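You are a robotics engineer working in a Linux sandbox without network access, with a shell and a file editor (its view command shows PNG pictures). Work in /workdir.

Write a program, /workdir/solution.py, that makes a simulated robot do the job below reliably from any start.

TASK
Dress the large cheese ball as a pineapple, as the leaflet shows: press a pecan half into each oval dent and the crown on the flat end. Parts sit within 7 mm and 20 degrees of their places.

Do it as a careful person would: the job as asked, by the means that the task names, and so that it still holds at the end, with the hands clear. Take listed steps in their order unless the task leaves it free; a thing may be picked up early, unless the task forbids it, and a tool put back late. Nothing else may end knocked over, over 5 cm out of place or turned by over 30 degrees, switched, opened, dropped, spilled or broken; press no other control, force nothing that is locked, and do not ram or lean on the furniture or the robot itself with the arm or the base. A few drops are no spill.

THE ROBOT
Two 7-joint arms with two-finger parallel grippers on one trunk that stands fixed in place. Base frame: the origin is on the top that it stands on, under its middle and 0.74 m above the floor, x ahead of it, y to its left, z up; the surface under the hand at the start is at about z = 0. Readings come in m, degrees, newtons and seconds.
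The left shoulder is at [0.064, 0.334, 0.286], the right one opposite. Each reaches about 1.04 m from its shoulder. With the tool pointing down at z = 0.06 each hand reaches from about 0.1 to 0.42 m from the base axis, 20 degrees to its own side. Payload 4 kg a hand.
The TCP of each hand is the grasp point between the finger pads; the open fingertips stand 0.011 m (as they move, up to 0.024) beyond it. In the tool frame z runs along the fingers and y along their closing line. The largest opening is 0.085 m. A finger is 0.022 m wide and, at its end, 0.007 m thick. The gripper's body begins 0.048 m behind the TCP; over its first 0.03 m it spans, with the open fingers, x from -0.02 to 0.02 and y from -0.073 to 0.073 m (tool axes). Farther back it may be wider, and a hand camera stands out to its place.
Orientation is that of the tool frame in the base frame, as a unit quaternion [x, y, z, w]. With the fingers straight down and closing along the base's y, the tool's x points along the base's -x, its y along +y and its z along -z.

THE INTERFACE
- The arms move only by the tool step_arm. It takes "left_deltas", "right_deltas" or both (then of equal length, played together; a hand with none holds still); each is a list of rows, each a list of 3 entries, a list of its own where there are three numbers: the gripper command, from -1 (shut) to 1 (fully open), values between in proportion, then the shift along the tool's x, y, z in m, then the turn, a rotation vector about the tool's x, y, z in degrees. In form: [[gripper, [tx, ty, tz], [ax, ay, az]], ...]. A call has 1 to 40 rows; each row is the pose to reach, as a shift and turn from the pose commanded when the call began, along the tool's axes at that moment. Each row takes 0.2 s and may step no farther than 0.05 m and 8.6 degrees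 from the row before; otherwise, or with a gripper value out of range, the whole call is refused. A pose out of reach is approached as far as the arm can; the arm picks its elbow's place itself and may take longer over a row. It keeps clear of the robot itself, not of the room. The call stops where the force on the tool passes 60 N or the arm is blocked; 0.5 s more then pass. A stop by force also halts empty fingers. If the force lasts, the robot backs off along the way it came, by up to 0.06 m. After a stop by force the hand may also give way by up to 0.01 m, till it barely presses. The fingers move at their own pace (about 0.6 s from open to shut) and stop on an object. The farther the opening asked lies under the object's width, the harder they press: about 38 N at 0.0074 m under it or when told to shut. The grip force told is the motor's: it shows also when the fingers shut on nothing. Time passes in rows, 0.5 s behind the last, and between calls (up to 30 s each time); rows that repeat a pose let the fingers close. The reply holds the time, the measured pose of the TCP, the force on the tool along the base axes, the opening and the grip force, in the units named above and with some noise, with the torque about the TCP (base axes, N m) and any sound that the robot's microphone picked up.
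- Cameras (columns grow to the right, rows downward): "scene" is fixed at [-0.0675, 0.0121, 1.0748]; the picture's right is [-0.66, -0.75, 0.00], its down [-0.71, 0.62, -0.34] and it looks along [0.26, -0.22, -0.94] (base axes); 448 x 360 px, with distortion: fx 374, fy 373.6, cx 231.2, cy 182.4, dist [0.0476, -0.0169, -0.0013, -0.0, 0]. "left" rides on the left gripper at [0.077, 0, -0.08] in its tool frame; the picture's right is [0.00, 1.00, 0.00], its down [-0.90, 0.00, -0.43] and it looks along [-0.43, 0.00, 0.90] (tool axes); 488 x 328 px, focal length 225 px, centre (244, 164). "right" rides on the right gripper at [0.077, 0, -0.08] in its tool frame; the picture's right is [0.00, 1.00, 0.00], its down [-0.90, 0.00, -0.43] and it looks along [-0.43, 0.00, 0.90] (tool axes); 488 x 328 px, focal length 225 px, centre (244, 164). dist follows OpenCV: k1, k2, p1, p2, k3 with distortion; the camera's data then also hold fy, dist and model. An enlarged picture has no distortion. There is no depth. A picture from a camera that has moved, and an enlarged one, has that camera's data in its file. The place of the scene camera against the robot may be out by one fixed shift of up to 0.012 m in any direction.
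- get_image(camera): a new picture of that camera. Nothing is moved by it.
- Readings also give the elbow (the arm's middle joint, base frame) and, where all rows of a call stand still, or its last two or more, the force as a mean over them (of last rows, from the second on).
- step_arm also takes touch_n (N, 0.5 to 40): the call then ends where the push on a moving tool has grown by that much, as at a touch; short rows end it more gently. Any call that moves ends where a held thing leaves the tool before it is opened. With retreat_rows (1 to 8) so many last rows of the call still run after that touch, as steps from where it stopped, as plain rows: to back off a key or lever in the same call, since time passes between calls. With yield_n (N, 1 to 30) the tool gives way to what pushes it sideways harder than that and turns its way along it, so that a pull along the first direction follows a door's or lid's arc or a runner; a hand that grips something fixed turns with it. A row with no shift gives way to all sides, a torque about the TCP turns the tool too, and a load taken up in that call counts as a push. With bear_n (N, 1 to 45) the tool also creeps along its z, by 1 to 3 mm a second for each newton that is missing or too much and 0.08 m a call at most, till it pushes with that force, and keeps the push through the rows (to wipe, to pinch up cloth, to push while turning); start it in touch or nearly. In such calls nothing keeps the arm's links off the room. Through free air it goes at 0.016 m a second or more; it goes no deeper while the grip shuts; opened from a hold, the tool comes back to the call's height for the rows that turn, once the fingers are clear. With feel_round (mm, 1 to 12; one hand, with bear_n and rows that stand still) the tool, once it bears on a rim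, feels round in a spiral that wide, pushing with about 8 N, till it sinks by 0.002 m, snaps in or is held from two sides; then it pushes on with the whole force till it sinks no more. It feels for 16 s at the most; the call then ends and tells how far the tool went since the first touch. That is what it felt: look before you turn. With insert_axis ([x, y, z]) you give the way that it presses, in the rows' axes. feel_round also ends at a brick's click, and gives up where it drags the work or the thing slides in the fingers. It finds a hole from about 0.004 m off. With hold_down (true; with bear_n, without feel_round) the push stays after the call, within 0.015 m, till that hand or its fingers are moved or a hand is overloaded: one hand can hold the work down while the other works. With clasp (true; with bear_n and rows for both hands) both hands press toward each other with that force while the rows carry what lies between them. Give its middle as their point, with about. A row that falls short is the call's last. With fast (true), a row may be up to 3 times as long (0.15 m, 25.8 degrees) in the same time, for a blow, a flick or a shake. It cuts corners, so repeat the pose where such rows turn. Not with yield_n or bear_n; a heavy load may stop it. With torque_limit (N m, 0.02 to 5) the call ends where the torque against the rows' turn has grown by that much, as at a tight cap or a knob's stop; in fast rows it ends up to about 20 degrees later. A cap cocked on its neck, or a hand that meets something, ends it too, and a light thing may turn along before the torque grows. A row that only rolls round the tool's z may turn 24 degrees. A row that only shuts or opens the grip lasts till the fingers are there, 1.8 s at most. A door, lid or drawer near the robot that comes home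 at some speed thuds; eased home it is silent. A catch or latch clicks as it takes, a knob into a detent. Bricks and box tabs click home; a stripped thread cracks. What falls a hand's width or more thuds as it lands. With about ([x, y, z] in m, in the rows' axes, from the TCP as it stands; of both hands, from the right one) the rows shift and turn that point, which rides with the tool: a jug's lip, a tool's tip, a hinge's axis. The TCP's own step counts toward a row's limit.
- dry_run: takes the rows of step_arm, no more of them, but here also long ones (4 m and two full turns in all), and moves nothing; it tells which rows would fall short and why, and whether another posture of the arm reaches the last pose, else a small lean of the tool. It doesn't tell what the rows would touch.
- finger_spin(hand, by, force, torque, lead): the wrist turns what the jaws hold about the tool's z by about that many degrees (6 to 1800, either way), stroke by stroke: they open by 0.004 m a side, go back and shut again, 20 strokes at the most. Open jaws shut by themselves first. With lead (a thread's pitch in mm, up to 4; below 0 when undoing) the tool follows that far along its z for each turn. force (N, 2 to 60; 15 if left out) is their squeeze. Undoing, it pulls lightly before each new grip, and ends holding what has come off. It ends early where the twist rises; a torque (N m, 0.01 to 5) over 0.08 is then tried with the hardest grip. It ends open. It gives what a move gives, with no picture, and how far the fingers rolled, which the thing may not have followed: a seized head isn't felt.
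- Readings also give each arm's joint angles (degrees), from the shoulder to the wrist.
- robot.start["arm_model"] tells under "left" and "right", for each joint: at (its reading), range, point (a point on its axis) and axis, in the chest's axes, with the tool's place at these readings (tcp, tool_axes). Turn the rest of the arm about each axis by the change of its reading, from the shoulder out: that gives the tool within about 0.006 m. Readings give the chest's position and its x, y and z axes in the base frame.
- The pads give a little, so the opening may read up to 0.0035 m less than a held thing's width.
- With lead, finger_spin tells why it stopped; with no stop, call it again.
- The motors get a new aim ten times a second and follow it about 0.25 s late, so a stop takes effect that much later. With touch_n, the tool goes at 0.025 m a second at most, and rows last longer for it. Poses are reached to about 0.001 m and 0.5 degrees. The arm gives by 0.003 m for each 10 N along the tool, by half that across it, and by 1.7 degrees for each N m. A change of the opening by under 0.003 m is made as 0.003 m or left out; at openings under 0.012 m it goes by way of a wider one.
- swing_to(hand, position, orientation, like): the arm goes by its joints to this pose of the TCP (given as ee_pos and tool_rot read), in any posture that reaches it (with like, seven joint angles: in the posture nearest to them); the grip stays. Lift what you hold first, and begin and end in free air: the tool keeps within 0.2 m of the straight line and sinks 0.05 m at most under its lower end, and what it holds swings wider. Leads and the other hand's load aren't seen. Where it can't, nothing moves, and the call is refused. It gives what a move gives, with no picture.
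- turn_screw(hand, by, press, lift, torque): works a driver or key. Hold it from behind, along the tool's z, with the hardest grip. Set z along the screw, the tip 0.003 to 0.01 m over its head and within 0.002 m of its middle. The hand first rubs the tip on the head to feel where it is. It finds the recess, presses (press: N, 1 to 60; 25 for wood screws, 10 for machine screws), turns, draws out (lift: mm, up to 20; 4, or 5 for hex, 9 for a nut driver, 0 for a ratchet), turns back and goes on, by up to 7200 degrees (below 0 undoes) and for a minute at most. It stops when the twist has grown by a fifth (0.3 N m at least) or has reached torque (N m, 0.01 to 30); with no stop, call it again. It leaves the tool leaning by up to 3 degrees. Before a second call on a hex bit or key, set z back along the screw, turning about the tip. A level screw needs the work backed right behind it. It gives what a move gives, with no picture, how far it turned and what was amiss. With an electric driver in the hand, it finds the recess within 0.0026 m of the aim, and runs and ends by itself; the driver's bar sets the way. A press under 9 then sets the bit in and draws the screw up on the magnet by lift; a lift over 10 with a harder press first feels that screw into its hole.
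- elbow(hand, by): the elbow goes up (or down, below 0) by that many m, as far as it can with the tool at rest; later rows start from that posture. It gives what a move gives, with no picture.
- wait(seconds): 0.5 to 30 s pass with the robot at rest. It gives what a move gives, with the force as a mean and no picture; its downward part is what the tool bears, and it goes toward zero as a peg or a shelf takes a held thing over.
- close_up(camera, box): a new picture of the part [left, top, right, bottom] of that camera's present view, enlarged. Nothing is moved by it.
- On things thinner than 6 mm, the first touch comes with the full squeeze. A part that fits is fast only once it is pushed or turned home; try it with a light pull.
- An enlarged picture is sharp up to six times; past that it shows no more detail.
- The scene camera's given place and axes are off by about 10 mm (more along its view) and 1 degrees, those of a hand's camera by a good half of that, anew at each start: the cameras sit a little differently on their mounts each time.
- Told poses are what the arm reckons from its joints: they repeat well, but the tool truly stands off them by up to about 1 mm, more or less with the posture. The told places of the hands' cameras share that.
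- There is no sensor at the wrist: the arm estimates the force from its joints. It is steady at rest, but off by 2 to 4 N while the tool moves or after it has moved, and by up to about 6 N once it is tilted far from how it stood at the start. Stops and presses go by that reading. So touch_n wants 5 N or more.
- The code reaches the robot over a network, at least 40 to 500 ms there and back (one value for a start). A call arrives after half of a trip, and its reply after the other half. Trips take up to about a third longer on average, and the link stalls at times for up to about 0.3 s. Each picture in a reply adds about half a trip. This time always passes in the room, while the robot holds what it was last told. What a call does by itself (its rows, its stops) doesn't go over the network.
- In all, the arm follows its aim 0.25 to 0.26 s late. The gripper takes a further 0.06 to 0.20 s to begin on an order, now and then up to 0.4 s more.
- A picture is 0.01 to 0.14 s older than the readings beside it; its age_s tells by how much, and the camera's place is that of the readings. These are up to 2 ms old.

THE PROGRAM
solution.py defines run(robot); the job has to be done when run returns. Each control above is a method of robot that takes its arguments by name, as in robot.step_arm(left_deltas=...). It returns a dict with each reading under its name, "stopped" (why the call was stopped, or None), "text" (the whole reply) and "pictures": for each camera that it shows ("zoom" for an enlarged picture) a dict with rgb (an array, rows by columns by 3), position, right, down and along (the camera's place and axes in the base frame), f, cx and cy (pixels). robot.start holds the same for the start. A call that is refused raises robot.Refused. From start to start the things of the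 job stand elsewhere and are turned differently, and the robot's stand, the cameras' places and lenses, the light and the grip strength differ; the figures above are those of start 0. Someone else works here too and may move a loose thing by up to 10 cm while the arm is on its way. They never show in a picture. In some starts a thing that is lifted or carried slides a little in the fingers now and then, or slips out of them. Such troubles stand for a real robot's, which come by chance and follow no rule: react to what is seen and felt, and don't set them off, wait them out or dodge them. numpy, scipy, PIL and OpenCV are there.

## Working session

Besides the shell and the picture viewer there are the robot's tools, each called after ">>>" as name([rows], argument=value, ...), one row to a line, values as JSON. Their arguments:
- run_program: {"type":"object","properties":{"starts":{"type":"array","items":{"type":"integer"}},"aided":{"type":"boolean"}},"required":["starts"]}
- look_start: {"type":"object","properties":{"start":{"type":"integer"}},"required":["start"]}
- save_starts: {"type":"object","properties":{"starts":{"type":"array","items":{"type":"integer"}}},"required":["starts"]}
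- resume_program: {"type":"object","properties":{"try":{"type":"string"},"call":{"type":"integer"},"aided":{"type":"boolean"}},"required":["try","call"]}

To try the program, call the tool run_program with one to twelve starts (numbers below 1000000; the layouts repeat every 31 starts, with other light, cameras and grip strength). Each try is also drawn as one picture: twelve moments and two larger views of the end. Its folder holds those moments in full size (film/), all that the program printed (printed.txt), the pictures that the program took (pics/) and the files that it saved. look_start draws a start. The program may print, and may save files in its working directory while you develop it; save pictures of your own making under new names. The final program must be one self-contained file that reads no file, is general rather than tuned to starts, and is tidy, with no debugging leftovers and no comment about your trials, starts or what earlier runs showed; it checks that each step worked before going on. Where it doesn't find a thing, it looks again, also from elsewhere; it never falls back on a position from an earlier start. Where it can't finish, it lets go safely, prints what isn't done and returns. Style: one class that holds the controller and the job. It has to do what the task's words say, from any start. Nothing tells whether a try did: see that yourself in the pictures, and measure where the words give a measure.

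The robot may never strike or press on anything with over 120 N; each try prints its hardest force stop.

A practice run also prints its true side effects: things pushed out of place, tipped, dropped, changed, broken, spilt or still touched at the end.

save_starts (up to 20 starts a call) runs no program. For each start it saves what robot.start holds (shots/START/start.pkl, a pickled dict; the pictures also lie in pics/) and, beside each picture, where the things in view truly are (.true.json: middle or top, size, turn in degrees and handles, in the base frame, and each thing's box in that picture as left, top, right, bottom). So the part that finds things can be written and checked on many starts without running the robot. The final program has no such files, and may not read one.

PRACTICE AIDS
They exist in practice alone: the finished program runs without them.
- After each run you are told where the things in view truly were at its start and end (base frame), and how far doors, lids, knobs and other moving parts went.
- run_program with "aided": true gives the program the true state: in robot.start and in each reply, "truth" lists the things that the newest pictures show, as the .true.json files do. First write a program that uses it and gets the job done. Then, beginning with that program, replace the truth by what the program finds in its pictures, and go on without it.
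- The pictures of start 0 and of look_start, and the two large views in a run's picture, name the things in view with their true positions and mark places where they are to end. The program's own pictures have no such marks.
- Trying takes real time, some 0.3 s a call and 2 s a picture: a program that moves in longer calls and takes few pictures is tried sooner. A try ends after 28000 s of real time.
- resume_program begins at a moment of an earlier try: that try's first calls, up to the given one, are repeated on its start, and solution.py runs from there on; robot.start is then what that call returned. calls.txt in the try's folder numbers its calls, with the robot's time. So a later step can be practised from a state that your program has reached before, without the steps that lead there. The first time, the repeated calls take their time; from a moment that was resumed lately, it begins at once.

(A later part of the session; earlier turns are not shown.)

```bash
cd /workdir; wc -l src/*.py; cat mk.sh
```

```text
   97 src/00_head.py
   27 src/05_init.py
  486 src/10_motion.py
  122 src/20_views.py
  200 src/25_scene.py
   85 src/28_table.py
  173 src/30_pecans.py
  202 src/40_handling.py
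  326 src/50_job.py
    4 src/90_run.py
 1722 total
#!/bin/bash
cd /workdir; cat src/[0-8]*.py > sol_core.py; cat sol_core.py dev_base.py dev_log.py $1 > solution.py; python3 -c "import ast;ast.parse(open('solution.py').read())"
```

```bash
cd /workdir; cat src/00_head.py src/05_init.py src/10_motion.py
```

```text
"""Dress the cheese ball as a pineapple: 14 pecan halves, row by row, then the crown.

Lengths are in metres. A pose is a pair (position, rotation matrix) in the base frame.
"""
from itertools import product

import cv2
import numpy as np
from scipy.ndimage import distance_transform_edt, gaussian_filter, map_coordinates
from scipy.optimize import least_squares
from scipy.spatial.transform import Rotation

HANDS = ("left", "right")
OTHER = {"left": "right", "right": "left"}
UP = np.array([0.0, 0.0, 1.0])
DOWN = np.diag([-1.0, 1.0, -1.0])  # fingers straight down, closing along y

# The hand.
FULL_OPENING = 0.085
PALM = 0.048  # behind the TCP
CAMERA_AT = np.array([0.077, 0.0, -0.08])
CAMERA_AXES = Rotation.from_matrix(np.array([[0, 1, 0], [-0.9, 0, -0.43], [-0.43, 0, 0.9]]).T).as_matrix()
AIM_OFF_FINGERS = 11  # degrees from the tool's z to the middle of the part of the picture that the fingers leave free
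HAND_SPHERES = np.array([  # x, y, z, radius in the tool frame
    [0, 0, -0.078, 0.034], [0, 0.046, -0.088, 0.025], [0, -0.046, -0.088, 0.025],
    [0, 0, -0.128, 0.041], [0, 0, -0.165, 0.040], [0, 0, -0.205, 0.040], [0, 0, -0.250, 0.042],
    [0.080, 0, -0.104, 0.026], [-0.041, 0, -0.113, 0.024],
    [0.055, 0.024, -0.164, 0.028], [0.055, -0.024, -0.164, 0.028]])

# The mast of the robot's head, as capsules: one end, other end, radius.
MAST = [((0, 0, 0), (0, 0, 0.05), 0.054), ((-0.125, 0, 0.103), (0.075, 0, 0.103), 0.031),
        ((0, 0, 0.11), (-0.16, 0, 0.80), 0.024), ((-0.16, -0.05, 0.95), (-0.16, 0.05, 0.95), 0.16)]

# The ball in the platter's frame (x towards the flat end), in the leaflet's order.
# Each dent: x, y, z in mm, then pitch and roll of its floor in degrees.
DENTS = [(-25.6, 0, 56.6, 1.6, 0), (-67.6, 0, 54.3, -8.7, 0),
         (16.4, 0, 51.8, 12.2, 0), (-109.7, 0, 43.4, -23.0, 0),
         (-46.6, 25.8, 52.8, -3.6, -17.0), (-46.6, -25.8, 52.8, -3.6, 17.0),
         (-4.6, 25.8, 51.5, 7.1, -17.2), (-4.6, -25.8, 51.5, 7.1, 17.2),
         (-88.5, 25.7, 46.2, -15.6, -19.5), (-88.5, -25.7, 46.2, -15.6, 19.5),
         (-25.6, 48.5, 42.6, 1.9, -36.3), (-25.6, -48.5, 42.6, 1.9, 36.3),
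         (-67.4, 48.6, 39.6, -9.8, -38.8), (-67.4, -48.6, 39.6, -9.8, 38.8)]
DENT_RADII = (0.0165, 0.0100)
SEAT = (60.2, 0, 26.7, 60.0, 0)  # the round mark on the flat end
BALL_TOP = (-37, 0, 56.6, 0, 0)
BALL_CENTRE = np.array([-0.032, 0.0, 0.012])
BALL_RADII = np.array([0.107, 0.068, 0.046])
PLATTER_RADII = np.array([0.18, 0.10])
PLATTER_PROFILE = (-0.02, -0.012, -0.004, 0.002, 0.003), (0.0082, 0.0105, 0.014, 0.014, 0)  # from its rim, height
BOARD_HEIGHT = 0.008

# Solids with oval sections: both radii, then rows of height and share of the radii.
# A pecan half has x along it and z out of its grooved dome.
PECAN = ((0.0153, 0.00905),
         np.array([[-0.0045, 0.96], [-0.002, 1], [0, 1], [0.0015, 0.96], [0.003, 0.79], [0.0045, 0.5]]))
# The crown without the tips of its leaves, from the middle of the tuft by which it is held.
CROWN = ((0.019, 0.019), np.array([[-0.06, 0.72], [-0.005, 1.15], [0.026, 0.6]]))
TUFT_RADIUS = 0.027
TUFT_TOP = 0.04
# Degrees between the fingers and the crown's axis, each with its cost. At the small slants the palm touches the tuft
# and goes on pushing while the fingers open, so that they cannot tear the crown off again.
PALM_SLANTS = {0: 0, 7: 0.5, 14: 1}
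PLAIN_SLANTS = {30: 1.2, 45: 1.2, 60: 1.2, 75: 2, 90: 2.4, 102: 3}
PALM_STEPS = np.r_[0.009, 0.006, np.arange(0.004, -0.0091, -0.001)]
TIP_LIFT = 0.0032  # the fingertips stay this far above the base of a pecan that they hold
RELEASE_OPENING = 0.0215  # any wider, and the fingers would meet the pecans in the next dents
FLIP = np.diag([1.0, -1.0, -1.0])

# The leaflet leans back from its front edge, at the far side of the table.
LEAFLET_WIDTH = 0.42
LEAFLET_LENGTH = 0.30
LEAFLET_LEAN = np.radians(28.3)
TABLE = np.array([[-0.64, -0.62], [0.19, 0.62]])  # two corners, in the leaflet's frame
FREE_ROOM = np.array([[-0.73, -0.69], [0.21, 0.95]])  # walls and furniture may stand beyond this
# Its three dark drawings of the platter: place across and up the sheet, both radii, slant in degrees.
LEAFLET_DRAWINGS = [(-0.1265, 0.0615, 0.069, 0.039, 0), (0.0255, 0.0685, 0.069, 0.029, 13),
                    (0.1515, 0.190, 0.045, 0.019, 14)]

# The map of the table.
CELL = 0.01
GRID = np.moveaxis(np.mgrid[-0.3:1.0:CELL, -1.0:1.0:CELL, 0:1], 0, -1)[:, :, 0]

# Seconds after which the robot gives up.
TIME_FOR_PECANS = 4500
TIME_FOR_CROWN = 1000

# What a pixel can show.
UNSEEN, ELSE, WOOD, WHITE, BLUE, CHEESE, NUT, GREEN = range(8)


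class Setback(Exception):
    """A step could not be done as planned."""


class PineappleDresser:
    """Controls both arms and does the job."""


    def __init__(self, robot):
        self.robot = robot
        self.state = robot.start
        self.random = np.random.default_rng(1)
        self.chain = {hand: self.read_chain(hand) for hand in HANDS}
        self.aim = {hand: self.pose(hand) for hand in HANDS}
        self.opening = {hand: FULL_OPENING for hand in HANDS}
        self.mount_error = {camera: np.zeros(6) for camera in HANDS + ("scene",)}
        self.wood = {}  # each camera's colour of the table, as its white balance
        self.calibrated = False
        self.hands = HANDS  # those whose cameras can be trusted
        self.active = "left"  # the hand that is not parked
        self.held = None  # what the active hand holds, in which grip, and how often it may still go to the ball
        self.refused = []  # postures that a swing could not pass
        self.leaflet = None  # pose of the middle of its front edge, x towards the wall
        self.platter = None  # pose of its middle on the table
        self.crown = None  # pose of the crown, unless it is held or lost
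        self.pecans = []  # where loose pecans were last seen
        self.tried = []  # where a thing was to be taken or put down
        self.dropped = None  # where a thing last slipped out of the fingers
        self.ground = np.full(GRID.shape[:2], UNSEEN)  # what each cell of the table showed
        self.bare = np.zeros(GRID.shape[:2])  # how far round each cell the table is bare
        self.filled = set()  # the dents that hold a pecan
        self.crowned = False
        self.deadline = TIME_FOR_PECANS

    # ------------------------------------------------------------------ geometry

    @staticmethod
    def turn(axes, degrees):
        return Rotation.from_euler(axes, degrees, degrees=True).as_matrix()

    @staticmethod
    def unit(v):
        return v / np.linalg.norm(v, axis=-1, keepdims=True)

    @staticmethod
    def heading(v):
        return np.degrees(np.arctan2(v[1], v[0]))

    @staticmethod
    def angle(a, b):
        """Degrees between two unit vectors."""
        return np.degrees(np.arccos(np.clip(a @ b, -1, 1)))

    @staticmethod
    def twist(a, b):
        """Degrees between two orientations."""
        return np.degrees(np.arccos(np.clip(((a * b).sum() - 1) / 2, -1, 1)))

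    @staticmethod
    def to_segment(points, a, b):
        a, along = np.asarray(a, float), np.subtract(b, a)
        share = np.clip((points - a) @ along / max(along @ along, 1e-12), 0, 1)
        return np.linalg.norm(points - a - share[..., None] * along, axis=-1)

    @staticmethod
    def tip_reach(opening):
        """How far the fingertips stand beyond the TCP at this opening."""
        return 0.0238 - 0.0571 * (1 - np.sqrt(1 - ((opening / 2 - 0.0046) / 0.0571) ** 2))

    @staticmethod
    def backed(pose, distance):
        """The pose drawn back along the fingers."""
        return pose[0] - distance * pose[1][:, 2], pose[1]

    @staticmethod
    def placed(frame, pose):
        """A pose given in this frame, in the frame's own surroundings."""
        return frame[0] + frame[1] @ pose[0], frame[1] @ pose[1]

    @staticmethod
    def reach(solid, directions):
        """How far a solid reaches from its middle along each of these directions of its own frame."""
        radii, profile = solid
        wide = np.hypot(radii[0] * directions[..., 0], radii[1] * directions[..., 1])
        return (wide[..., None] * profile[:, 1] + directions[..., 2:] * profile[:, 0]).max(-1)

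    @staticmethod
    def upright(axis):
        """An orientation with its z along this axis."""
        return Rotation.align_vectors([axis], [UP])[0].as_matrix()

    def leanings(self, degrees, count=8):
        """Orientations whose z leans this far from the vertical, to all sides."""
        return [self.turn("zyz", [-side, degrees, side]) for side in np.arange(count if degrees else 1) * 360 / count]

    def on_ball(self, place):
        """The pose of a dent or of the crown's seat, with z along its outward normal."""
        origin, axes = self.platter
        return origin + axes @ (np.array(place[:3]) / 1000), axes @ self.turn("yx", place[3:])

    # ------------------------------------------------------------------ kinematics

    def read_chain(self, hand):
        model, chest = self.robot.start["arm_model"][hand], np.array(self.robot.start["chest position"])
        axis = self.unit(np.array(model["axis"]))
        skew = np.array([np.cross(np.eye(3), a) for a in axis])
        limits = np.radians(model["range"])
        limits[1, 0], limits[2] = -0.6, (-2.1, 2.1)  # the elbow stays up and in front, where swings keep to their plan
        limits[5, 0] = 0  # the wrist bends one way only, since a swing may not pass its straight position
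        return {"at": np.radians(model["at"]), "limits": limits, "axis": axis,
                "skew": skew, "skew2": skew @ skew, "point": np.array(model["point"]) + chest,
                "tcp": np.array(model["tcp"]) + chest,
                "tool": Rotation.from_matrix(np.array(model["tool_axes"]).T).as_matrix()}

    def forward(self, hand, q):
        """TCP, tool axes, joint points and joint axes for each row of joint angles."""
        chain, q = self.chain[hand], np.atleast_2d(q)
        change = (q - chain["at"])[..., None, None]
        turns = np.eye(3) + np.sin(change) * chain["skew"] + (1 - np.cos(change)) * chain["skew2"]
        rot, shift = np.broadcast_to(np.eye(3), (len(q), 3, 3)), np.zeros((len(q), 3))
        points, axes = np.empty((len(q), 7, 3)), np.empty((len(q), 7, 3))
        for i in range(7):
            points[:, i] = rot @ chain["point"][i] + shift
            axes[:, i] = rot @ chain["axis"][i]
            rot = rot @ turns[:, i]
            shift = points[:, i] - rot @ chain["point"][i]
        return rot @ chain["tcp"] + shift, rot @ chain["tool"], points, axes

    def inverse(self, hand, pose, q, steps):
        """Damped least squares from each row of q; also tells which rows reach the pose."""
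        q = np.array(q, ndmin=2)
        for _ in range(steps):
            tcp, tool, points, axes = self.forward(hand, q)
            twist = Rotation.from_matrix(pose[1] @ tool.transpose(0, 2, 1)).as_rotvec()
            error = np.c_[pose[0] - tcp, 0.3 * twist]
            if np.abs(error).max() < 1e-4:
                break
            jac = np.concatenate([np.cross(axes, tcp[:, None] - points), 0.3 * axes], 2)
            gram = jac.transpose(0, 2, 1) @ jac + 1e-4 * np.eye(6)
            step = (jac @ np.linalg.solve(gram, error[..., None]))[..., 0]
            q += step * np.minimum(1, 0.4 / (np.abs(step).max(1) + 1e-9))[:, None]
        return q, np.linalg.norm(error, axis=1) < 1e-3

    def seeds(self, hand, pose):
        """Rough postures for a pose: the elbow swung about the shoulder-wrist line, the shoulder bent either way."""
        chain = self.chain[hand]
        shoulder, wrist = chain["point"][1], pose[0] - 0.309 * pose[1][:, 2]
        span = np.linalg.norm(wrist - shoulder)
        if not 0.22 < span < 0.733:
            return np.empty((0, 7))
        line = (wrist - shoulder) / span
        along = (0.421 ** 2 - 0.314 ** 2 + span ** 2) / (2 * span)
        side = self.unit(np.cross(line, UP + [1e-3, 0, 0]))
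        swivel = np.radians(np.arange(-88, 89, 11))[:, None]
        elbow = shoulder + along * line + np.sqrt(0.421 ** 2 - along ** 2) * (
            np.cos(swivel) * np.cross(side, line) + np.sin(swivel) * side)
        upper, fore = self.unit(elbow - shoulder), self.unit(wrist - elbow)
        upper, fore = np.tile(upper, (2, 1)), np.tile(fore, (2, 1))
        fingers = np.broadcast_to(pose[1][:, 2], upper.shape)
        q = np.zeros((len(upper), 7))
        links = (np.broadcast_to(UP, upper.shape), upper, fore, fingers)
        for k, sign in enumerate((np.repeat([[1], [-1]], len(swivel), 0), 1, 1)):
            axes = self.forward(hand, q)[3]
            q[:, 2 * k] = self.angle_about(axes[:, 2 * k + 1], sign * np.cross(links[k], links[k + 1]), axes[:, 2 * k])
            axes = self.forward(hand, q)[3]
            q[:, 2 * k + 1] = self.angle_about(links[k], links[k + 1], axes[:, 2 * k + 1])
        _, tool, _, axes = self.forward(hand, q)
        q[:, 6] = self.angle_about(tool[:, :, 0], np.broadcast_to(pose[1][:, 0], upper.shape), axes[:, 6])
        return q

    @staticmethod
    def angle_about(a, b, axis):
        """Radians that turn a onto b about the axis, row by row."""
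        flat = (a * b).sum(1) - (a * axis).sum(1) * (b * axis).sum(1)
        return np.arctan2((np.cross(a, b) * axis).sum(1), flat)

    def joint_room(self, hand, q):
        """Degrees to the nearest joint limit or, roughly, to a singular posture."""
        limits, (tcp, _, points, axes) = self.chain[hand]["limits"], self.forward(hand, q)
        jac = np.concatenate([np.cross(axes, tcp[:, None] - points), 0.3 * axes], 2)
        weakest = np.sqrt(np.abs(np.linalg.eigvalsh(jac.transpose(0, 2, 1) @ jac)[:, 0]))
        return np.minimum(np.degrees(np.minimum(q - limits[:, 0], limits[:, 1] - q)).min(-1), 400 * (weakest - 0.035))

    # ------------------------------------------------------------------ clearance

    def body(self, hand, q, opening):
        """The arm as spheres: 8 for the fingers and their load, then hand, wrist, forearm, elbow and upper arm."""
        tcp, tool, points, axes = self.forward(hand, q)
        half, tip = opening / 2, self.tip_reach(opening)
        fingers = [[0, s * y, z, r] for y, z, r in ((half + 0.002, tip - 0.011, 0.012),
                                                    (half + 0.008, tip - 0.036, 0.015),
                                                    (half + 0.018, tip - 0.062, 0.022)) for s in (1, -1)]
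        load = [[0, 0, tip - 0.005, 0.005]] * 2
        if self.held and self.held["hand"] == hand and self.held["solid"] is CROWN:
            load = [[0, 0, 0, 0.035], [*(-0.045 * self.held["grip"]["pose"][1][2]), 0.02]]
        local = np.r_[fingers, load, HAND_SPHERES]
        centres = [tcp[:, None] + local[:, :3] @ tool.transpose(0, 2, 1)]
        radii = list(local[:, 3])
        for joint, inner, width, count, radius in ((5, 3, 0.018, 5, 0.044), (3, 1, 0.030, 7, 0.050)):
            centres.append(points[:, joint, None] + np.array([[width], [-width]]) * axes[:, joint, None])
< truncated lines 291-322 >
        return np.min([table, platter, self.to_ball(points, 0.007), self.to_crown(points)], 0)

    def to_crown(self, points):
        if self.crown is None:
            return np.ones(points.shape[:-1])
        return self.to_segment(points, self.crown[0], self.backed(self.crown, 0.04)[0]) - 0.031

    def to_fixtures(self, points):
        """Distance to the leaflet, the walls and the mast."""
        plan = ((points - self.leaflet[0]) @ self.leaflet[1])[..., :2]
        askew = 0.05 * np.abs(plan[..., 1]) * (plan[..., 0] > 0)
        found = [self.to_leaflet(points), np.minimum(plan - FREE_ROOM[0], FREE_ROOM[1] - plan).min(-1) - askew]
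        found += [self.to_segment(points, a, b) - radius for a, b, radius in MAST]
        return np.min(found, 0)

    def to_column(self, hand, points):
        shoulder = self.chain[hand]["point"][1]
        foot = np.r_[self.chain[hand]["point"][0, :2], 0.0]
        return np.minimum(self.to_segment(points, foot, foot + 0.25 * UP) - 0.052,
                          np.linalg.norm(points - shoulder, axis=-1) - 0.072)

    def clearance(self, hand, q, opening, working=False, beside=None):
        """The least gap around the arm. Working fingers may come close to the work.

        beside is the posture of the other arm; without it only that arm's column counts.
        """
        centres, radii = self.body(hand, q, opening)
        work = self.to_low_things(centres)
        if working:
            work[:, :8] = 1.0
        gap = np.minimum(np.minimum(work, self.to_fixtures(centres)), self.to_column(OTHER[hand], centres))
        gap[:, :-7] = np.minimum(gap[:, :-7], self.to_column(hand, centres[:, :-7]))
        folded = np.linalg.norm(centres[:, :21, None] - centres[:, None, -9:], axis=-1) - radii[-9:]
        gap[:, :21] = np.minimum(gap[:, :21], folded.min(-1))
        if beside is not None:
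            others, sizes = self.body(OTHER[hand], beside, self.opening[OTHER[hand]])
            gap = np.minimum(gap, (np.linalg.norm(centres[:, :, None] - others, axis=-1) - sizes).min(-1) - 0.012)
        return (gap - radii).min(1)

    # ------------------------------------------------------------------ planning

    def joints(self, hand):
        return np.radians(self.state[hand + "_joint angles"])

    @staticmethod
    def between(start, end, step=0.04, degrees=8.0):
        """Evenly spaced poses on the straight way from start to end."""
        twist = Rotation.from_matrix(start[1].T @ end[1]).as_rotvec()
        count = int(np.ceil(max(np.linalg.norm(end[0] - start[0]) / step,
                                np.degrees(np.linalg.norm(twist)) / degrees, 1e-6)))
        return [(start[0] + share * (end[0] - start[0]), start[1] @ Rotation.from_rotvec(share * twist).as_matrix())
                for share in np.arange(1, count + 1) / count]

    def follow(self, hand, q, poses, opening, beside=None):
        """Track straight moves through the poses from each posture; gives the least gap and joint room."""
        gap, room = np.ones(len(q)), np.full(len(q), 180.0)
        for start, end in zip(poses, poses[1:]):
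            for pose in self.between(start, end, 0.035, 14.0):
                moved, reached = self.inverse(hand, pose, q, 5)
                smooth = reached & (np.abs(moved - q).max(1) < 0.6)
                q = moved
                gap = np.minimum(gap, self.clearance(hand, q, opening, True, beside))
                room = np.minimum(room, np.where(smooth, self.joint_room(hand, q), -1))
        return gap, room

    def plan(self, hand, poses, opening=None, start=None):
        """The best posture at poses[0] from which straight moves lead through the rest.

        Gives a dict with the hand, the poses, the posture and its cost, or None.
        """
        opening = self.opening[hand] if opening is None else opening
        start = self.joints(hand) if start is None else start
        seeds = self.seeds(hand, poses[0])
        if not len(seeds):
            return None
        seeds = seeds[self.joint_room(hand, seeds) > 0]
        q, reached = self.inverse(hand, poses[0], np.r_[[start], seeds], 12)
        q = q[reached & (self.joint_room(hand, q) > 9)]
        if len(q):
            gap = self.clearance(hand, q, opening)
            q, gap = q[gap > 0.008], gap[gap > 0.008]
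        if not len(q):
            return None
        later_gap, room = self.follow(hand, q, poses, opening)
        gap, room = np.minimum(gap, later_gap), np.minimum(room, self.joint_room(hand, q))
        change = np.abs(q - start) * [1, 1, 1, 1, 0.8, 0.8, 0.6]
        cost = (change.max(1) + 0.2 * change.sum(1) + 4 * (0.71 - self.forward(hand, q)[2][:, 3, 2])
                + 100 * np.maximum(0, 0.02 - gap) + 0.15 * np.maximum(0, 16 - room) + 0.7 * (q[:, 1] < 0)
                + 3 * self.refusals_near(q, 0.25))
        cost[(gap < 0.004) | (room < 5)] = np.inf
        best = cost.argmin()
        if np.isinf(cost[best]):
            return None
        return {"hand": hand, "poses": poses, "q": q[best], "cost": cost[best], "gap": gap[best]}

    def refusals_near(self, q, radians):
        return (np.abs(q[:, None] - np.reshape(self.refused, (-1, 7))).max(-1) < radians).sum(1)

    @staticmethod
    def cheapest(plans):
        return min((plan for plan in plans if plan), key=lambda plan: plan["cost"], default=None)

    def route(self, hand, goal):
        """Joint waypoints from the present posture to the goal (RRT-connect with shortcuts), or None."""
        start, beside, opening = self.joints(hand), self.joints(OTHER[hand]), self.opening[hand]
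        ends = np.array([start, goal])
        end_gaps, end_rooms = self.clearance(hand, ends, opening, beside=beside), self.joint_room(hand, ends)
        highest = max(-0.35, self.forward(hand, ends)[1][:, 2, 2].max() + 0.1)  # the fingers keep pointing down

        def free_part(a, b):
            q = np.linspace(a, b, int(np.abs(b - a).max() / 0.035) + 2)
            away = np.abs(q[:, None] - ends).max(-1)
            gap = np.minimum(0.028, (end_gaps - 0.002 + 0.05 * away).min(1))
            room = np.minimum(3, (end_rooms - 4 + 5 * away).min(1))
            blocked = np.flatnonzero((self.clearance(hand, q, opening, beside=beside) < gap)
                                     | (self.joint_room(hand, q) < room) | (self.forward(hand, q)[1][:, 2, 2] > highest)
                                     | (self.refusals_near(q, 0.12) > 0) & (away.min(1) > 0.2))
            return (b, True) if not len(blocked) else (q[max(blocked[0] - 2, 0)], False)

        if free_part(start, goal)[1]:
            return [goal]
        limits = self.chain[hand]["limits"] + [0.2, -0.2]
        trees = [[(start, None)], [(goal, None)]]
        for attempt in range(1500):
            spread = 0.25 + attempt / 300
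            target = start + self.random.uniform() * (goal - start) + self.random.normal(0, spread, 7)
            target = np.clip(target, limits[:, 0], limits[:, 1])
            for tree in trees if attempt % 2 else trees[::-1]:
                nearest = min(tree, key=lambda node: np.abs(node[0] - target).sum())
                target, joined = free_part(nearest[0], target)
                tree.append((target, nearest))
            if joined:
                break
        else:
            return None
        halves = [[], []]
        for half, tree in zip(halves, trees):
            node = tree[-1]
            while node:
                half.append(node[0])
                node = node[1]
        path = halves[0][::-1] + halves[1][1:]
        path = [a + share * (b - a) for a, b in zip(path, path[1:]) for share in (0, 1 / 3, 2 / 3)] + [goal]
        waypoints, here = [], 0
        while here < len(path) - 1:
            here = next(k for k in range(len(path) - 1, here, -1)
                        if k == here + 1 or free_part(path[here], path[k])[1])
            waypoints.append(path[here])
        return waypoints

    def hops(self, hand, a, b):
        """Split a joint move into hops in which the tool stays near a straight line."""
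        tcp = self.forward(hand, np.linspace(a, b, 12))[0]
        sag = min(tcp[0, 2], tcp[-1, 2]) - tcp[:, 2].min()
        if np.abs(b - a).max() < 1.6 and sag < 0.025 and self.to_segment(tcp, tcp[0], tcp[-1]).max() < 0.1:
            return [b]
        return self.hops(hand, a, (a + b) / 2) + self.hops(hand, (a + b) / 2, b)

    # ------------------------------------------------------------------ moving

    def pose(self, hand):
        return (np.array(self.state[hand + "_ee_pos"]),
                Rotation.from_quat(self.state[hand + "_tool_rot"]).as_matrix())

    def swing(self, hand, pose, q):
        try:
            self.state = self.robot.swing_to(hand=hand, position=pose[0].tolist(), like=np.degrees(q).tolist(),
                                             orientation=Rotation.from_matrix(pose[1]).as_quat().tolist())
        except self.robot.Refused as refusal:
            self.refused += [q, (q + self.joints(hand)) / 2]
            raise Setback(f"swing refused: {refusal}") from refusal
        self.aim[hand] = pose
        self.check_arrival(hand, 0.004)
        if np.abs(self.joints(hand) - q).max() > 0.6:
            raise Setback(f"the {hand} arm took another posture")

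    def is_holding(self, hand):
        return self.state[hand + "_grip_width"] > self.opening[hand] + 0.003 and self.state[hand + "_grip_force"] > 3

    def check_arrival(self, hand, within):
        position, axes = self.pose(hand)
        if self.held and not self.is_holding(self.held["hand"]):
            self.held, self.dropped, self.aim[hand] = None, self.pose(self.active)[0] * [1, 1, 0], (position, axes)
            self.map_ground(self.dropped, 0.2, UNSEEN)
            raise Setback("it slipped out of the fingers")
        off = np.linalg.norm(position - self.aim[hand][0])
        if self.state["stopped"] or off > within or self.twist(axes, self.aim[hand][1]) > 3.5:
            self.aim[hand] = position, axes
            raise Setback(f"the {hand} hand did not arrive: {self.state['stopped'] or 'it fell short'}")

    def go(self, plan):
        """Bring the arm to the first pose of a plan, with the other arm out of its way."""
        hand, goal = plan["hand"], plan["q"]
        if self.active == OTHER[hand] or not self.has_room(plan, self.joints(OTHER[hand])):
            self.park(OTHER[hand], plan)
        self.active = hand
        waypoints = self.route(hand, goal)
        if waypoints is None:
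            self.park(OTHER[hand], plan)
            waypoints = self.route(hand, goal)
        self.travel(hand, waypoints, plan["poses"][0])

    def travel(self, hand, waypoints, pose):
        if waypoints is None:
            raise Setback(f"no free way for the {hand} arm")
        path = [self.joints(hand)] + waypoints
        hops = [q for a, b in zip(path, path[1:]) for q in self.hops(hand, a, b)]
        for q in hops[:-1]:
            tcp, tool = self.forward(hand, q)[:2]
            self.swing(hand, (tcp[0], tool[0]), q)
        self.swing(hand, pose, hops[-1])

    def has_room(self, plan, beside):
        hand, q = plan["hand"], plan["q"][None]
        gap = min(self.clearance(hand, q, self.opening[hand], True, beside)[0],
                  self.follow(hand, q, plan["poses"], self.opening[hand], beside)[0][0])
        return gap >= min(plan["gap"] - 0.004, 0.025)

    def park(self, hand, wanted=None):
        """Fold the arm up beside its column, where it leaves room for the other arm's plan."""
        side, shoulder = (1 if hand == "left" else -1), self.chain[hand]["point"][1]
        plans = []
        for bearing, penalty in ((75, 0), (105, 0.5), (45, 1), (135, 2), (10, 3), (-25, 4)):
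            outward = self.turn("z", side * bearing)
            position = shoulder + outward @ [0.28, 0, 0.07]
            plan = self.cheapest(self.plan(hand, [(position, outward @ self.turn("z", roll) @ DOWN)])
                                 for roll in (0, 90, -90, 180))
            if plan and plan["gap"] > 0.03 and (wanted is None or self.has_room(wanted, plan["q"])):
                plans.append(dict(plan, cost=plan["cost"] + 1.5 * penalty))
        for plan in sorted(plans, key=lambda plan: plan["cost"]):
            waypoints = self.route(hand, plan["q"])
            if waypoints:
                return self.travel(hand, waypoints, plan["poses"][0])
        raise Setback(f"nowhere to park the {hand} arm")

    def glide(self, hand, *poses, opening=None, step=0.03, rest=1, within=0.003, **options):
        """Move straight through the poses, then rest for some rows; without poses only the fingers move."""
        if opening is not None:
            self.opening[hand] = opening
        start = self.aim[hand]
        path = [p for a, b in zip((start,) + poses, poses) for p in self.between(a, b, step)]
        path += [poses[-1] if poses else start] * rest
        command = 2 * self.opening[hand] / FULL_OPENING - 1
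        for first in range(0, len(path), 40):
            origin, axes = self.aim[hand]
            part = path[first:first + 40]
            rows = [[command, (axes.T @ (position - origin)).tolist(),
                     Rotation.from_matrix(axes.T @ tool).as_rotvec(degrees=True).tolist()] for position, tool in part]
            try:
                self.state = self.robot.step_arm(**{hand + "_deltas": rows}, **options)
            except self.robot.Refused as refusal:
                raise Setback(f"move refused: {refusal}") from refusal
            self.aim[hand] = part[-1]
            self.check_arrival(hand, within)

    def set_opening(self, hand, opening):
        if abs(opening - self.opening[hand]) > 1e-4:
            self.glide(hand, opening=opening, rest=4, within=0.012)
        return self.state[hand + "_grip_width"]

    def feel_to(self, hand, pose):
        """Move slowly to the pose; tells whether the hand got there without meeting anything."""
        held = self.held
        try:
            self.glide(hand, pose, touch_n=10)
        except Setback:
            if held is not self.held:
                raise
            return False
        return True

    def press(self, hand, pose, normal, heights, force):
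        """Step down through these heights over the pose till the push has grown by force; tells whether it has."""
        pushes = []
        for height in heights:
            self.glide(hand, (pose[0] + height * normal, pose[1]), rest=3, within=0.012)
            pushes.append(normal @ self.state[hand + "_contact_force"])
            if pushes[-1] - pushes[0] > force:
                return True
        return False

    def withdraw(self, hand, *poses):
        """Back away from the work through the poses, also where such a move is stopped once."""
        for pose in poses:
            try:
                self.glide(hand, pose, within=0.012)
            except Setback:
                self.glide(hand, pose, within=0.012)
```

```bash
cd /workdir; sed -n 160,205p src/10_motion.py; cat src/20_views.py
```

```text
        if self.held and self.held["hand"] == hand and self.held["solid"] is CROWN:
            load = [[0, 0, 0, 0.035], [*(-0.045 * self.held["grip"]["pose"][1][2]), 0.02]]
        local = np.r_[fingers, load, HAND_SPHERES]
        centres = [tcp[:, None] + local[:, :3] @ tool.transpose(0, 2, 1)]
        radii = list(local[:, 3])
        for joint, inner, width, count, radius in ((5, 3, 0.018, 5, 0.044), (3, 1, 0.030, 7, 0.050)):
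            centres.append(points[:, joint, None] + np.array([[width], [-width]]) * axes[:, joint, None])
            share = np.arange(1, count + 1)[:, None] / (count + 1)
            centres.append(points[:, joint, None] + share * (points[:, inner] - points[:, joint])[:, None])
            radii += [radius] * (count + 2)
        return np.concatenate(centres, 1), np.array(radii)

    def to_leaflet(self, points):
        """A lower bound of the distance to the leaflet with its stand."""
        back, across, height = np.moveaxis((points - self.leaflet[0]) @ self.leaflet[1], -1, 0)
        face = height * np.sin(LEAFLET_LEAN) - back * np.cos(LEAFLET_LEAN)
        slope = height * np.cos(LEAFLET_LEAN) + back * np.sin(LEAFLET_LEAN)
        beyond = np.where(face > 0, slope - LEAFLET_LENGTH, height - LEAFLET_LENGTH * np.cos(LEAFLET_LEAN))
        gaps = np.stack([face, beyond, np.abs(across) - LEAFLET_WIDTH / 2])
        return np.linalg.norm(np.maximum(gaps, 0), axis=0) + np.minimum(gaps.max(0), 0)

    def to_platter_rim(self, points):
        """Roughly the distance in plan to the platter's outline, negative inside."""
        local = ((points - self.platter[0]) @ self.platter[1])[..., :2]
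        scale = (np.abs(local / PLATTER_RADII) ** 2.4).sum(-1) ** (1 / 2.4) + 1e-9
        return np.linalg.norm(local, axis=-1) * (1 - 1 / scale)

    def to_ball(self, points, swell=0.0):
        """Roughly the distance to the ball, made larger all round by swell."""
        radii = BALL_RADII + swell
        local = ((points - self.platter[0]) @ self.platter[1] - BALL_CENTRE) / radii
        scale = np.linalg.norm(local, axis=-1) + 1e-9
        return scale * (scale - 1) / (np.linalg.norm(local / radii, axis=-1) + 1e-9)

    def to_low_things(self, points):
        """Distance to the table with what may lie on it, to the platter, to the dressed ball and to the crown."""
        cell = np.clip(((points - GRID[0, 0])[..., :2] / CELL).astype(int), 0, np.array(self.bare.shape) - 1)
        table = points[..., 2] - BOARD_HEIGHT * (self.bare[cell[..., 0], cell[..., 1]] < 0.03)
        platter = np.maximum(self.to_platter_rim(points), points[..., 2] - 0.016)
        return np.min([table, platter, self.to_ball(points, 0.007), self.to_crown(points)], 0)

    def to_crown(self, points):
        if self.crown is None:
            return np.ones(points.shape[:-1])
        return self.to_segment(points, self.crown[0], self.backed(self.crown, 0.04)[0]) - 0.031


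    # ------------------------------------------------------------------ pictures

    def as_view(self, camera, picture):
        """A picture with its camera's data, its tints against the table's wood, and what each pixel shows."""
        log = np.log(cv2.GaussianBlur(picture["rgb"].astype(np.float32), (0, 0), 0.8) + 4)
        red, blue, light = log[..., 0] - log[..., 1], log[..., 2] - log[..., 1], log[..., 1]
        if camera not in self.wood:
            wooden = (red - blue > 0.42) & (red > 0.12) & (light > 3.3)
            self.wood[camera] = np.median(red[wooden]), np.median(blue[wooden])
        red, blue = red - self.wood[camera][0], blue - self.wood[camera][1]
        rules = {GREEN: (red < -0.34) & (blue < 0.17) | (red + 0.25 * blue < -0.21) & (blue < 0),
                 BLUE: (red < -0.33) & (blue > 0.25), NUT: red > 0.13, ELSE: light < 3.2,
                 WHITE: (red < -0.11) & (blue > 0.19), CHEESE: (red < -0.085) & (red > -0.26),
                 WOOD: (red > -0.085) & (np.abs(blue) < 0.2)}
        kinds = np.select(list(rules.values()), list(rules), ELSE).astype(np.uint8)
        axes = Rotation.from_matrix(np.c_[picture["right"], picture["down"], picture["along"]]).as_matrix()
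        return {"camera": camera, "position": np.array(picture["position"]), "axes": axes,
                "focal": np.array([picture["f"], picture.get("fy") or picture["f"]]),
                "centre": np.array([picture["cx"], picture["cy"]]) - 0.5, "lens": np.array(picture.get("dist", ())),
                "red": red, "blue": blue, "light": light, "kinds": kinds}

    def eye(self, view, error=None):
        """The pose of a view's camera, corrected for the error of its mount."""
        error = self.mount_error[view["camera"]] if error is None else error
        return view["position"] + view["axes"] @ error[:3], view["axes"] @ Rotation.from_rotvec(error[3:]).as_matrix()

    def project(self, view, points, error=None):
        position, axes = self.eye(view, error)
        local = (points - position) @ axes
        flat = np.clip(local[..., :2] / np.maximum(local[..., 2:], 1e-4), -2, 2)
        if view["lens"].any():
            squared = np.minimum((flat ** 2).sum(-1, keepdims=True), 2.0)
            flat = flat * (1 + squared * (view["lens"][0] + squared * view["lens"][1]))
        return flat * view["focal"] + view["centre"]

    def rays(self, view, pixels):
        flat = ideal = (np.asarray(pixels, float) - view["centre"]) / view["focal"]
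        for _ in range(4 if view["lens"].any() else 0):
            squared = (ideal ** 2).sum(-1, keepdims=True)
            ideal = flat / (1 + squared * (view["lens"][0] + squared * view["lens"][1]))
        return self.unit(np.concatenate([ideal, np.ones_like(ideal[..., :1])], -1) @ self.eye(view)[1].T)

    def on_level(self, view, pixels, height):
        """Where the rays through the pixels meet the level plane at this height."""
        position, rays = self.eye(view)[0], self.rays(view, pixels)
        return position + rays * (height - position[2]) / np.minimum(rays[..., 2:], -1e-3)

    def sample(self, view, image, points):
        """The image's values at the points' pixels; zero outside the picture."""
        pixels = np.rint(self.project(view, points)).astype(int)
        u, v = pixels[..., 0], pixels[..., 1]
        inside = (u >= 0) & (v >= 0) & (u < image.shape[1]) & (v < image.shape[0])
        values = image[np.where(inside, v, 0), np.where(inside, u, 0)]
        values[~inside] = 0
        return values

    def photo(self, camera, point=None, radius=None):
        """A whole picture, or an enlarged one of what lies within radius of the point."""
        if point is None:
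            return self.as_view(camera, self.robot.get_image(camera=camera)["pictures"][camera])
        first, (position, axes) = self.robot.start["pictures"][camera], self.pose(camera)
        frame = {"camera": camera, "position": position + axes @ CAMERA_AT, "axes": axes @ CAMERA_AXES,
                 "focal": first["f"], "centre": np.array([first["cx"], first["cy"]]), "lens": np.zeros(0)}
        size = np.array(first["rgb"].shape[1::-1], float)
        depth = max((point - frame["position"]) @ frame["axes"][:, 2], 0.05)
        half = size / size[1] * np.clip(first["f"] * radius / depth, size[1] / 12, size[1] / 2.2)
        middle = np.clip(self.project(frame, point), half, size - half)
        reply = self.robot.close_up(camera=camera, box=np.r_[middle - half, middle + half].tolist())
        return self.as_view(camera, reply["pictures"]["zoom"])

    def sight_gap(self, eye, points):
        """How closely the lines of sight from the eye to the points pass fixtures, ball and crown."""
        line = points[..., None, :] + np.linspace(0.04, 1, 25)[:, None] * (eye - points)[..., None, :]
        crown = self.to_crown(line) + np.where(self.to_crown(points) < -0.01, 1, 0.008)[..., None]
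        return np.min([self.to_fixtures(line), self.to_ball(line, -0.004), crown,
                       *(self.to_column(hand, line) for hand in HANDS)], 0).min(-1)

    def in_sight(self, view, points):
        """Which of the points a hand's present view shows from near enough, with nothing before them."""
        eye, other = self.eye(view)[0], OTHER[view["camera"]]
        centres, radii = self.body(other, self.joints(other), self.opening[other])
        passing = np.linalg.norm(np.cross(self.unit(points - eye)[:, None], centres[0] - eye), axis=-1)
        return ((self.sample(view, view["kinds"], points) > ELSE) & (np.linalg.norm(points - eye, axis=1) < 0.55)
                & (passing > radii).all(1) & (self.sight_gap(eye, points) > 0))

    def look_at(self, point, distance, hands, earlier=(), apart=35, turned=0, normal=UP, lean=40):
        """Aim a hand's camera at the point, from up to lean degrees off the normal; gives the hand, or None.

        The line of sight lies apart degrees from those of the earlier tool axes, and the tool is turned from them.
        """
        base = self.upright(normal)
        aimed = DOWN @ self.turn("y", AIM_OFF_FINGERS)
        sight = self.turn("y", -AIM_OFF_FINGERS)[:, 2]
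        options = []
        for tilt in np.linspace(0, lean, 3):
            for leaning in base @ np.array(self.leanings(tilt, 12)):
                eye = point + distance * leaning[:, 2]
                if self.sight_gap(eye, point) < 0.002:
                    continue
                for roll in range(0, 360, 30):
                    axes = leaning @ self.turn("z", roll) @ aimed
                    if all(self.angle(axes @ sight, other @ sight) >= apart
                           and self.twist(axes, other) >= turned for other in earlier):
                        for hand in hands:
                            effort = self.twist(axes, self.aim[hand][1]) + 60 * (hand != self.active)
                            options.append((effort + (0.5 if earlier else 2) * tilt, hand,
                                            (eye - axes @ CAMERA_AT, axes), 0.02 * tilt * (not earlier)))
        plans = []
        for _, hand, pose, penalty in sorted(options, key=lambda option: option[0]):
            plan = self.plan(hand, [pose])
            if plan and plan["gap"] > 0.015:
                plans.append(dict(plan, cost=plan["cost"] + penalty + 1.5 * (hand != self.active)))
            if len(plans) == 12:
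                break
        for plan in sorted(plans, key=lambda plan: plan["cost"])[:3]:
            try:
                self.go(plan)
                return plan["hand"]
            except Setback as setback:
                print(setback)
        return None
```

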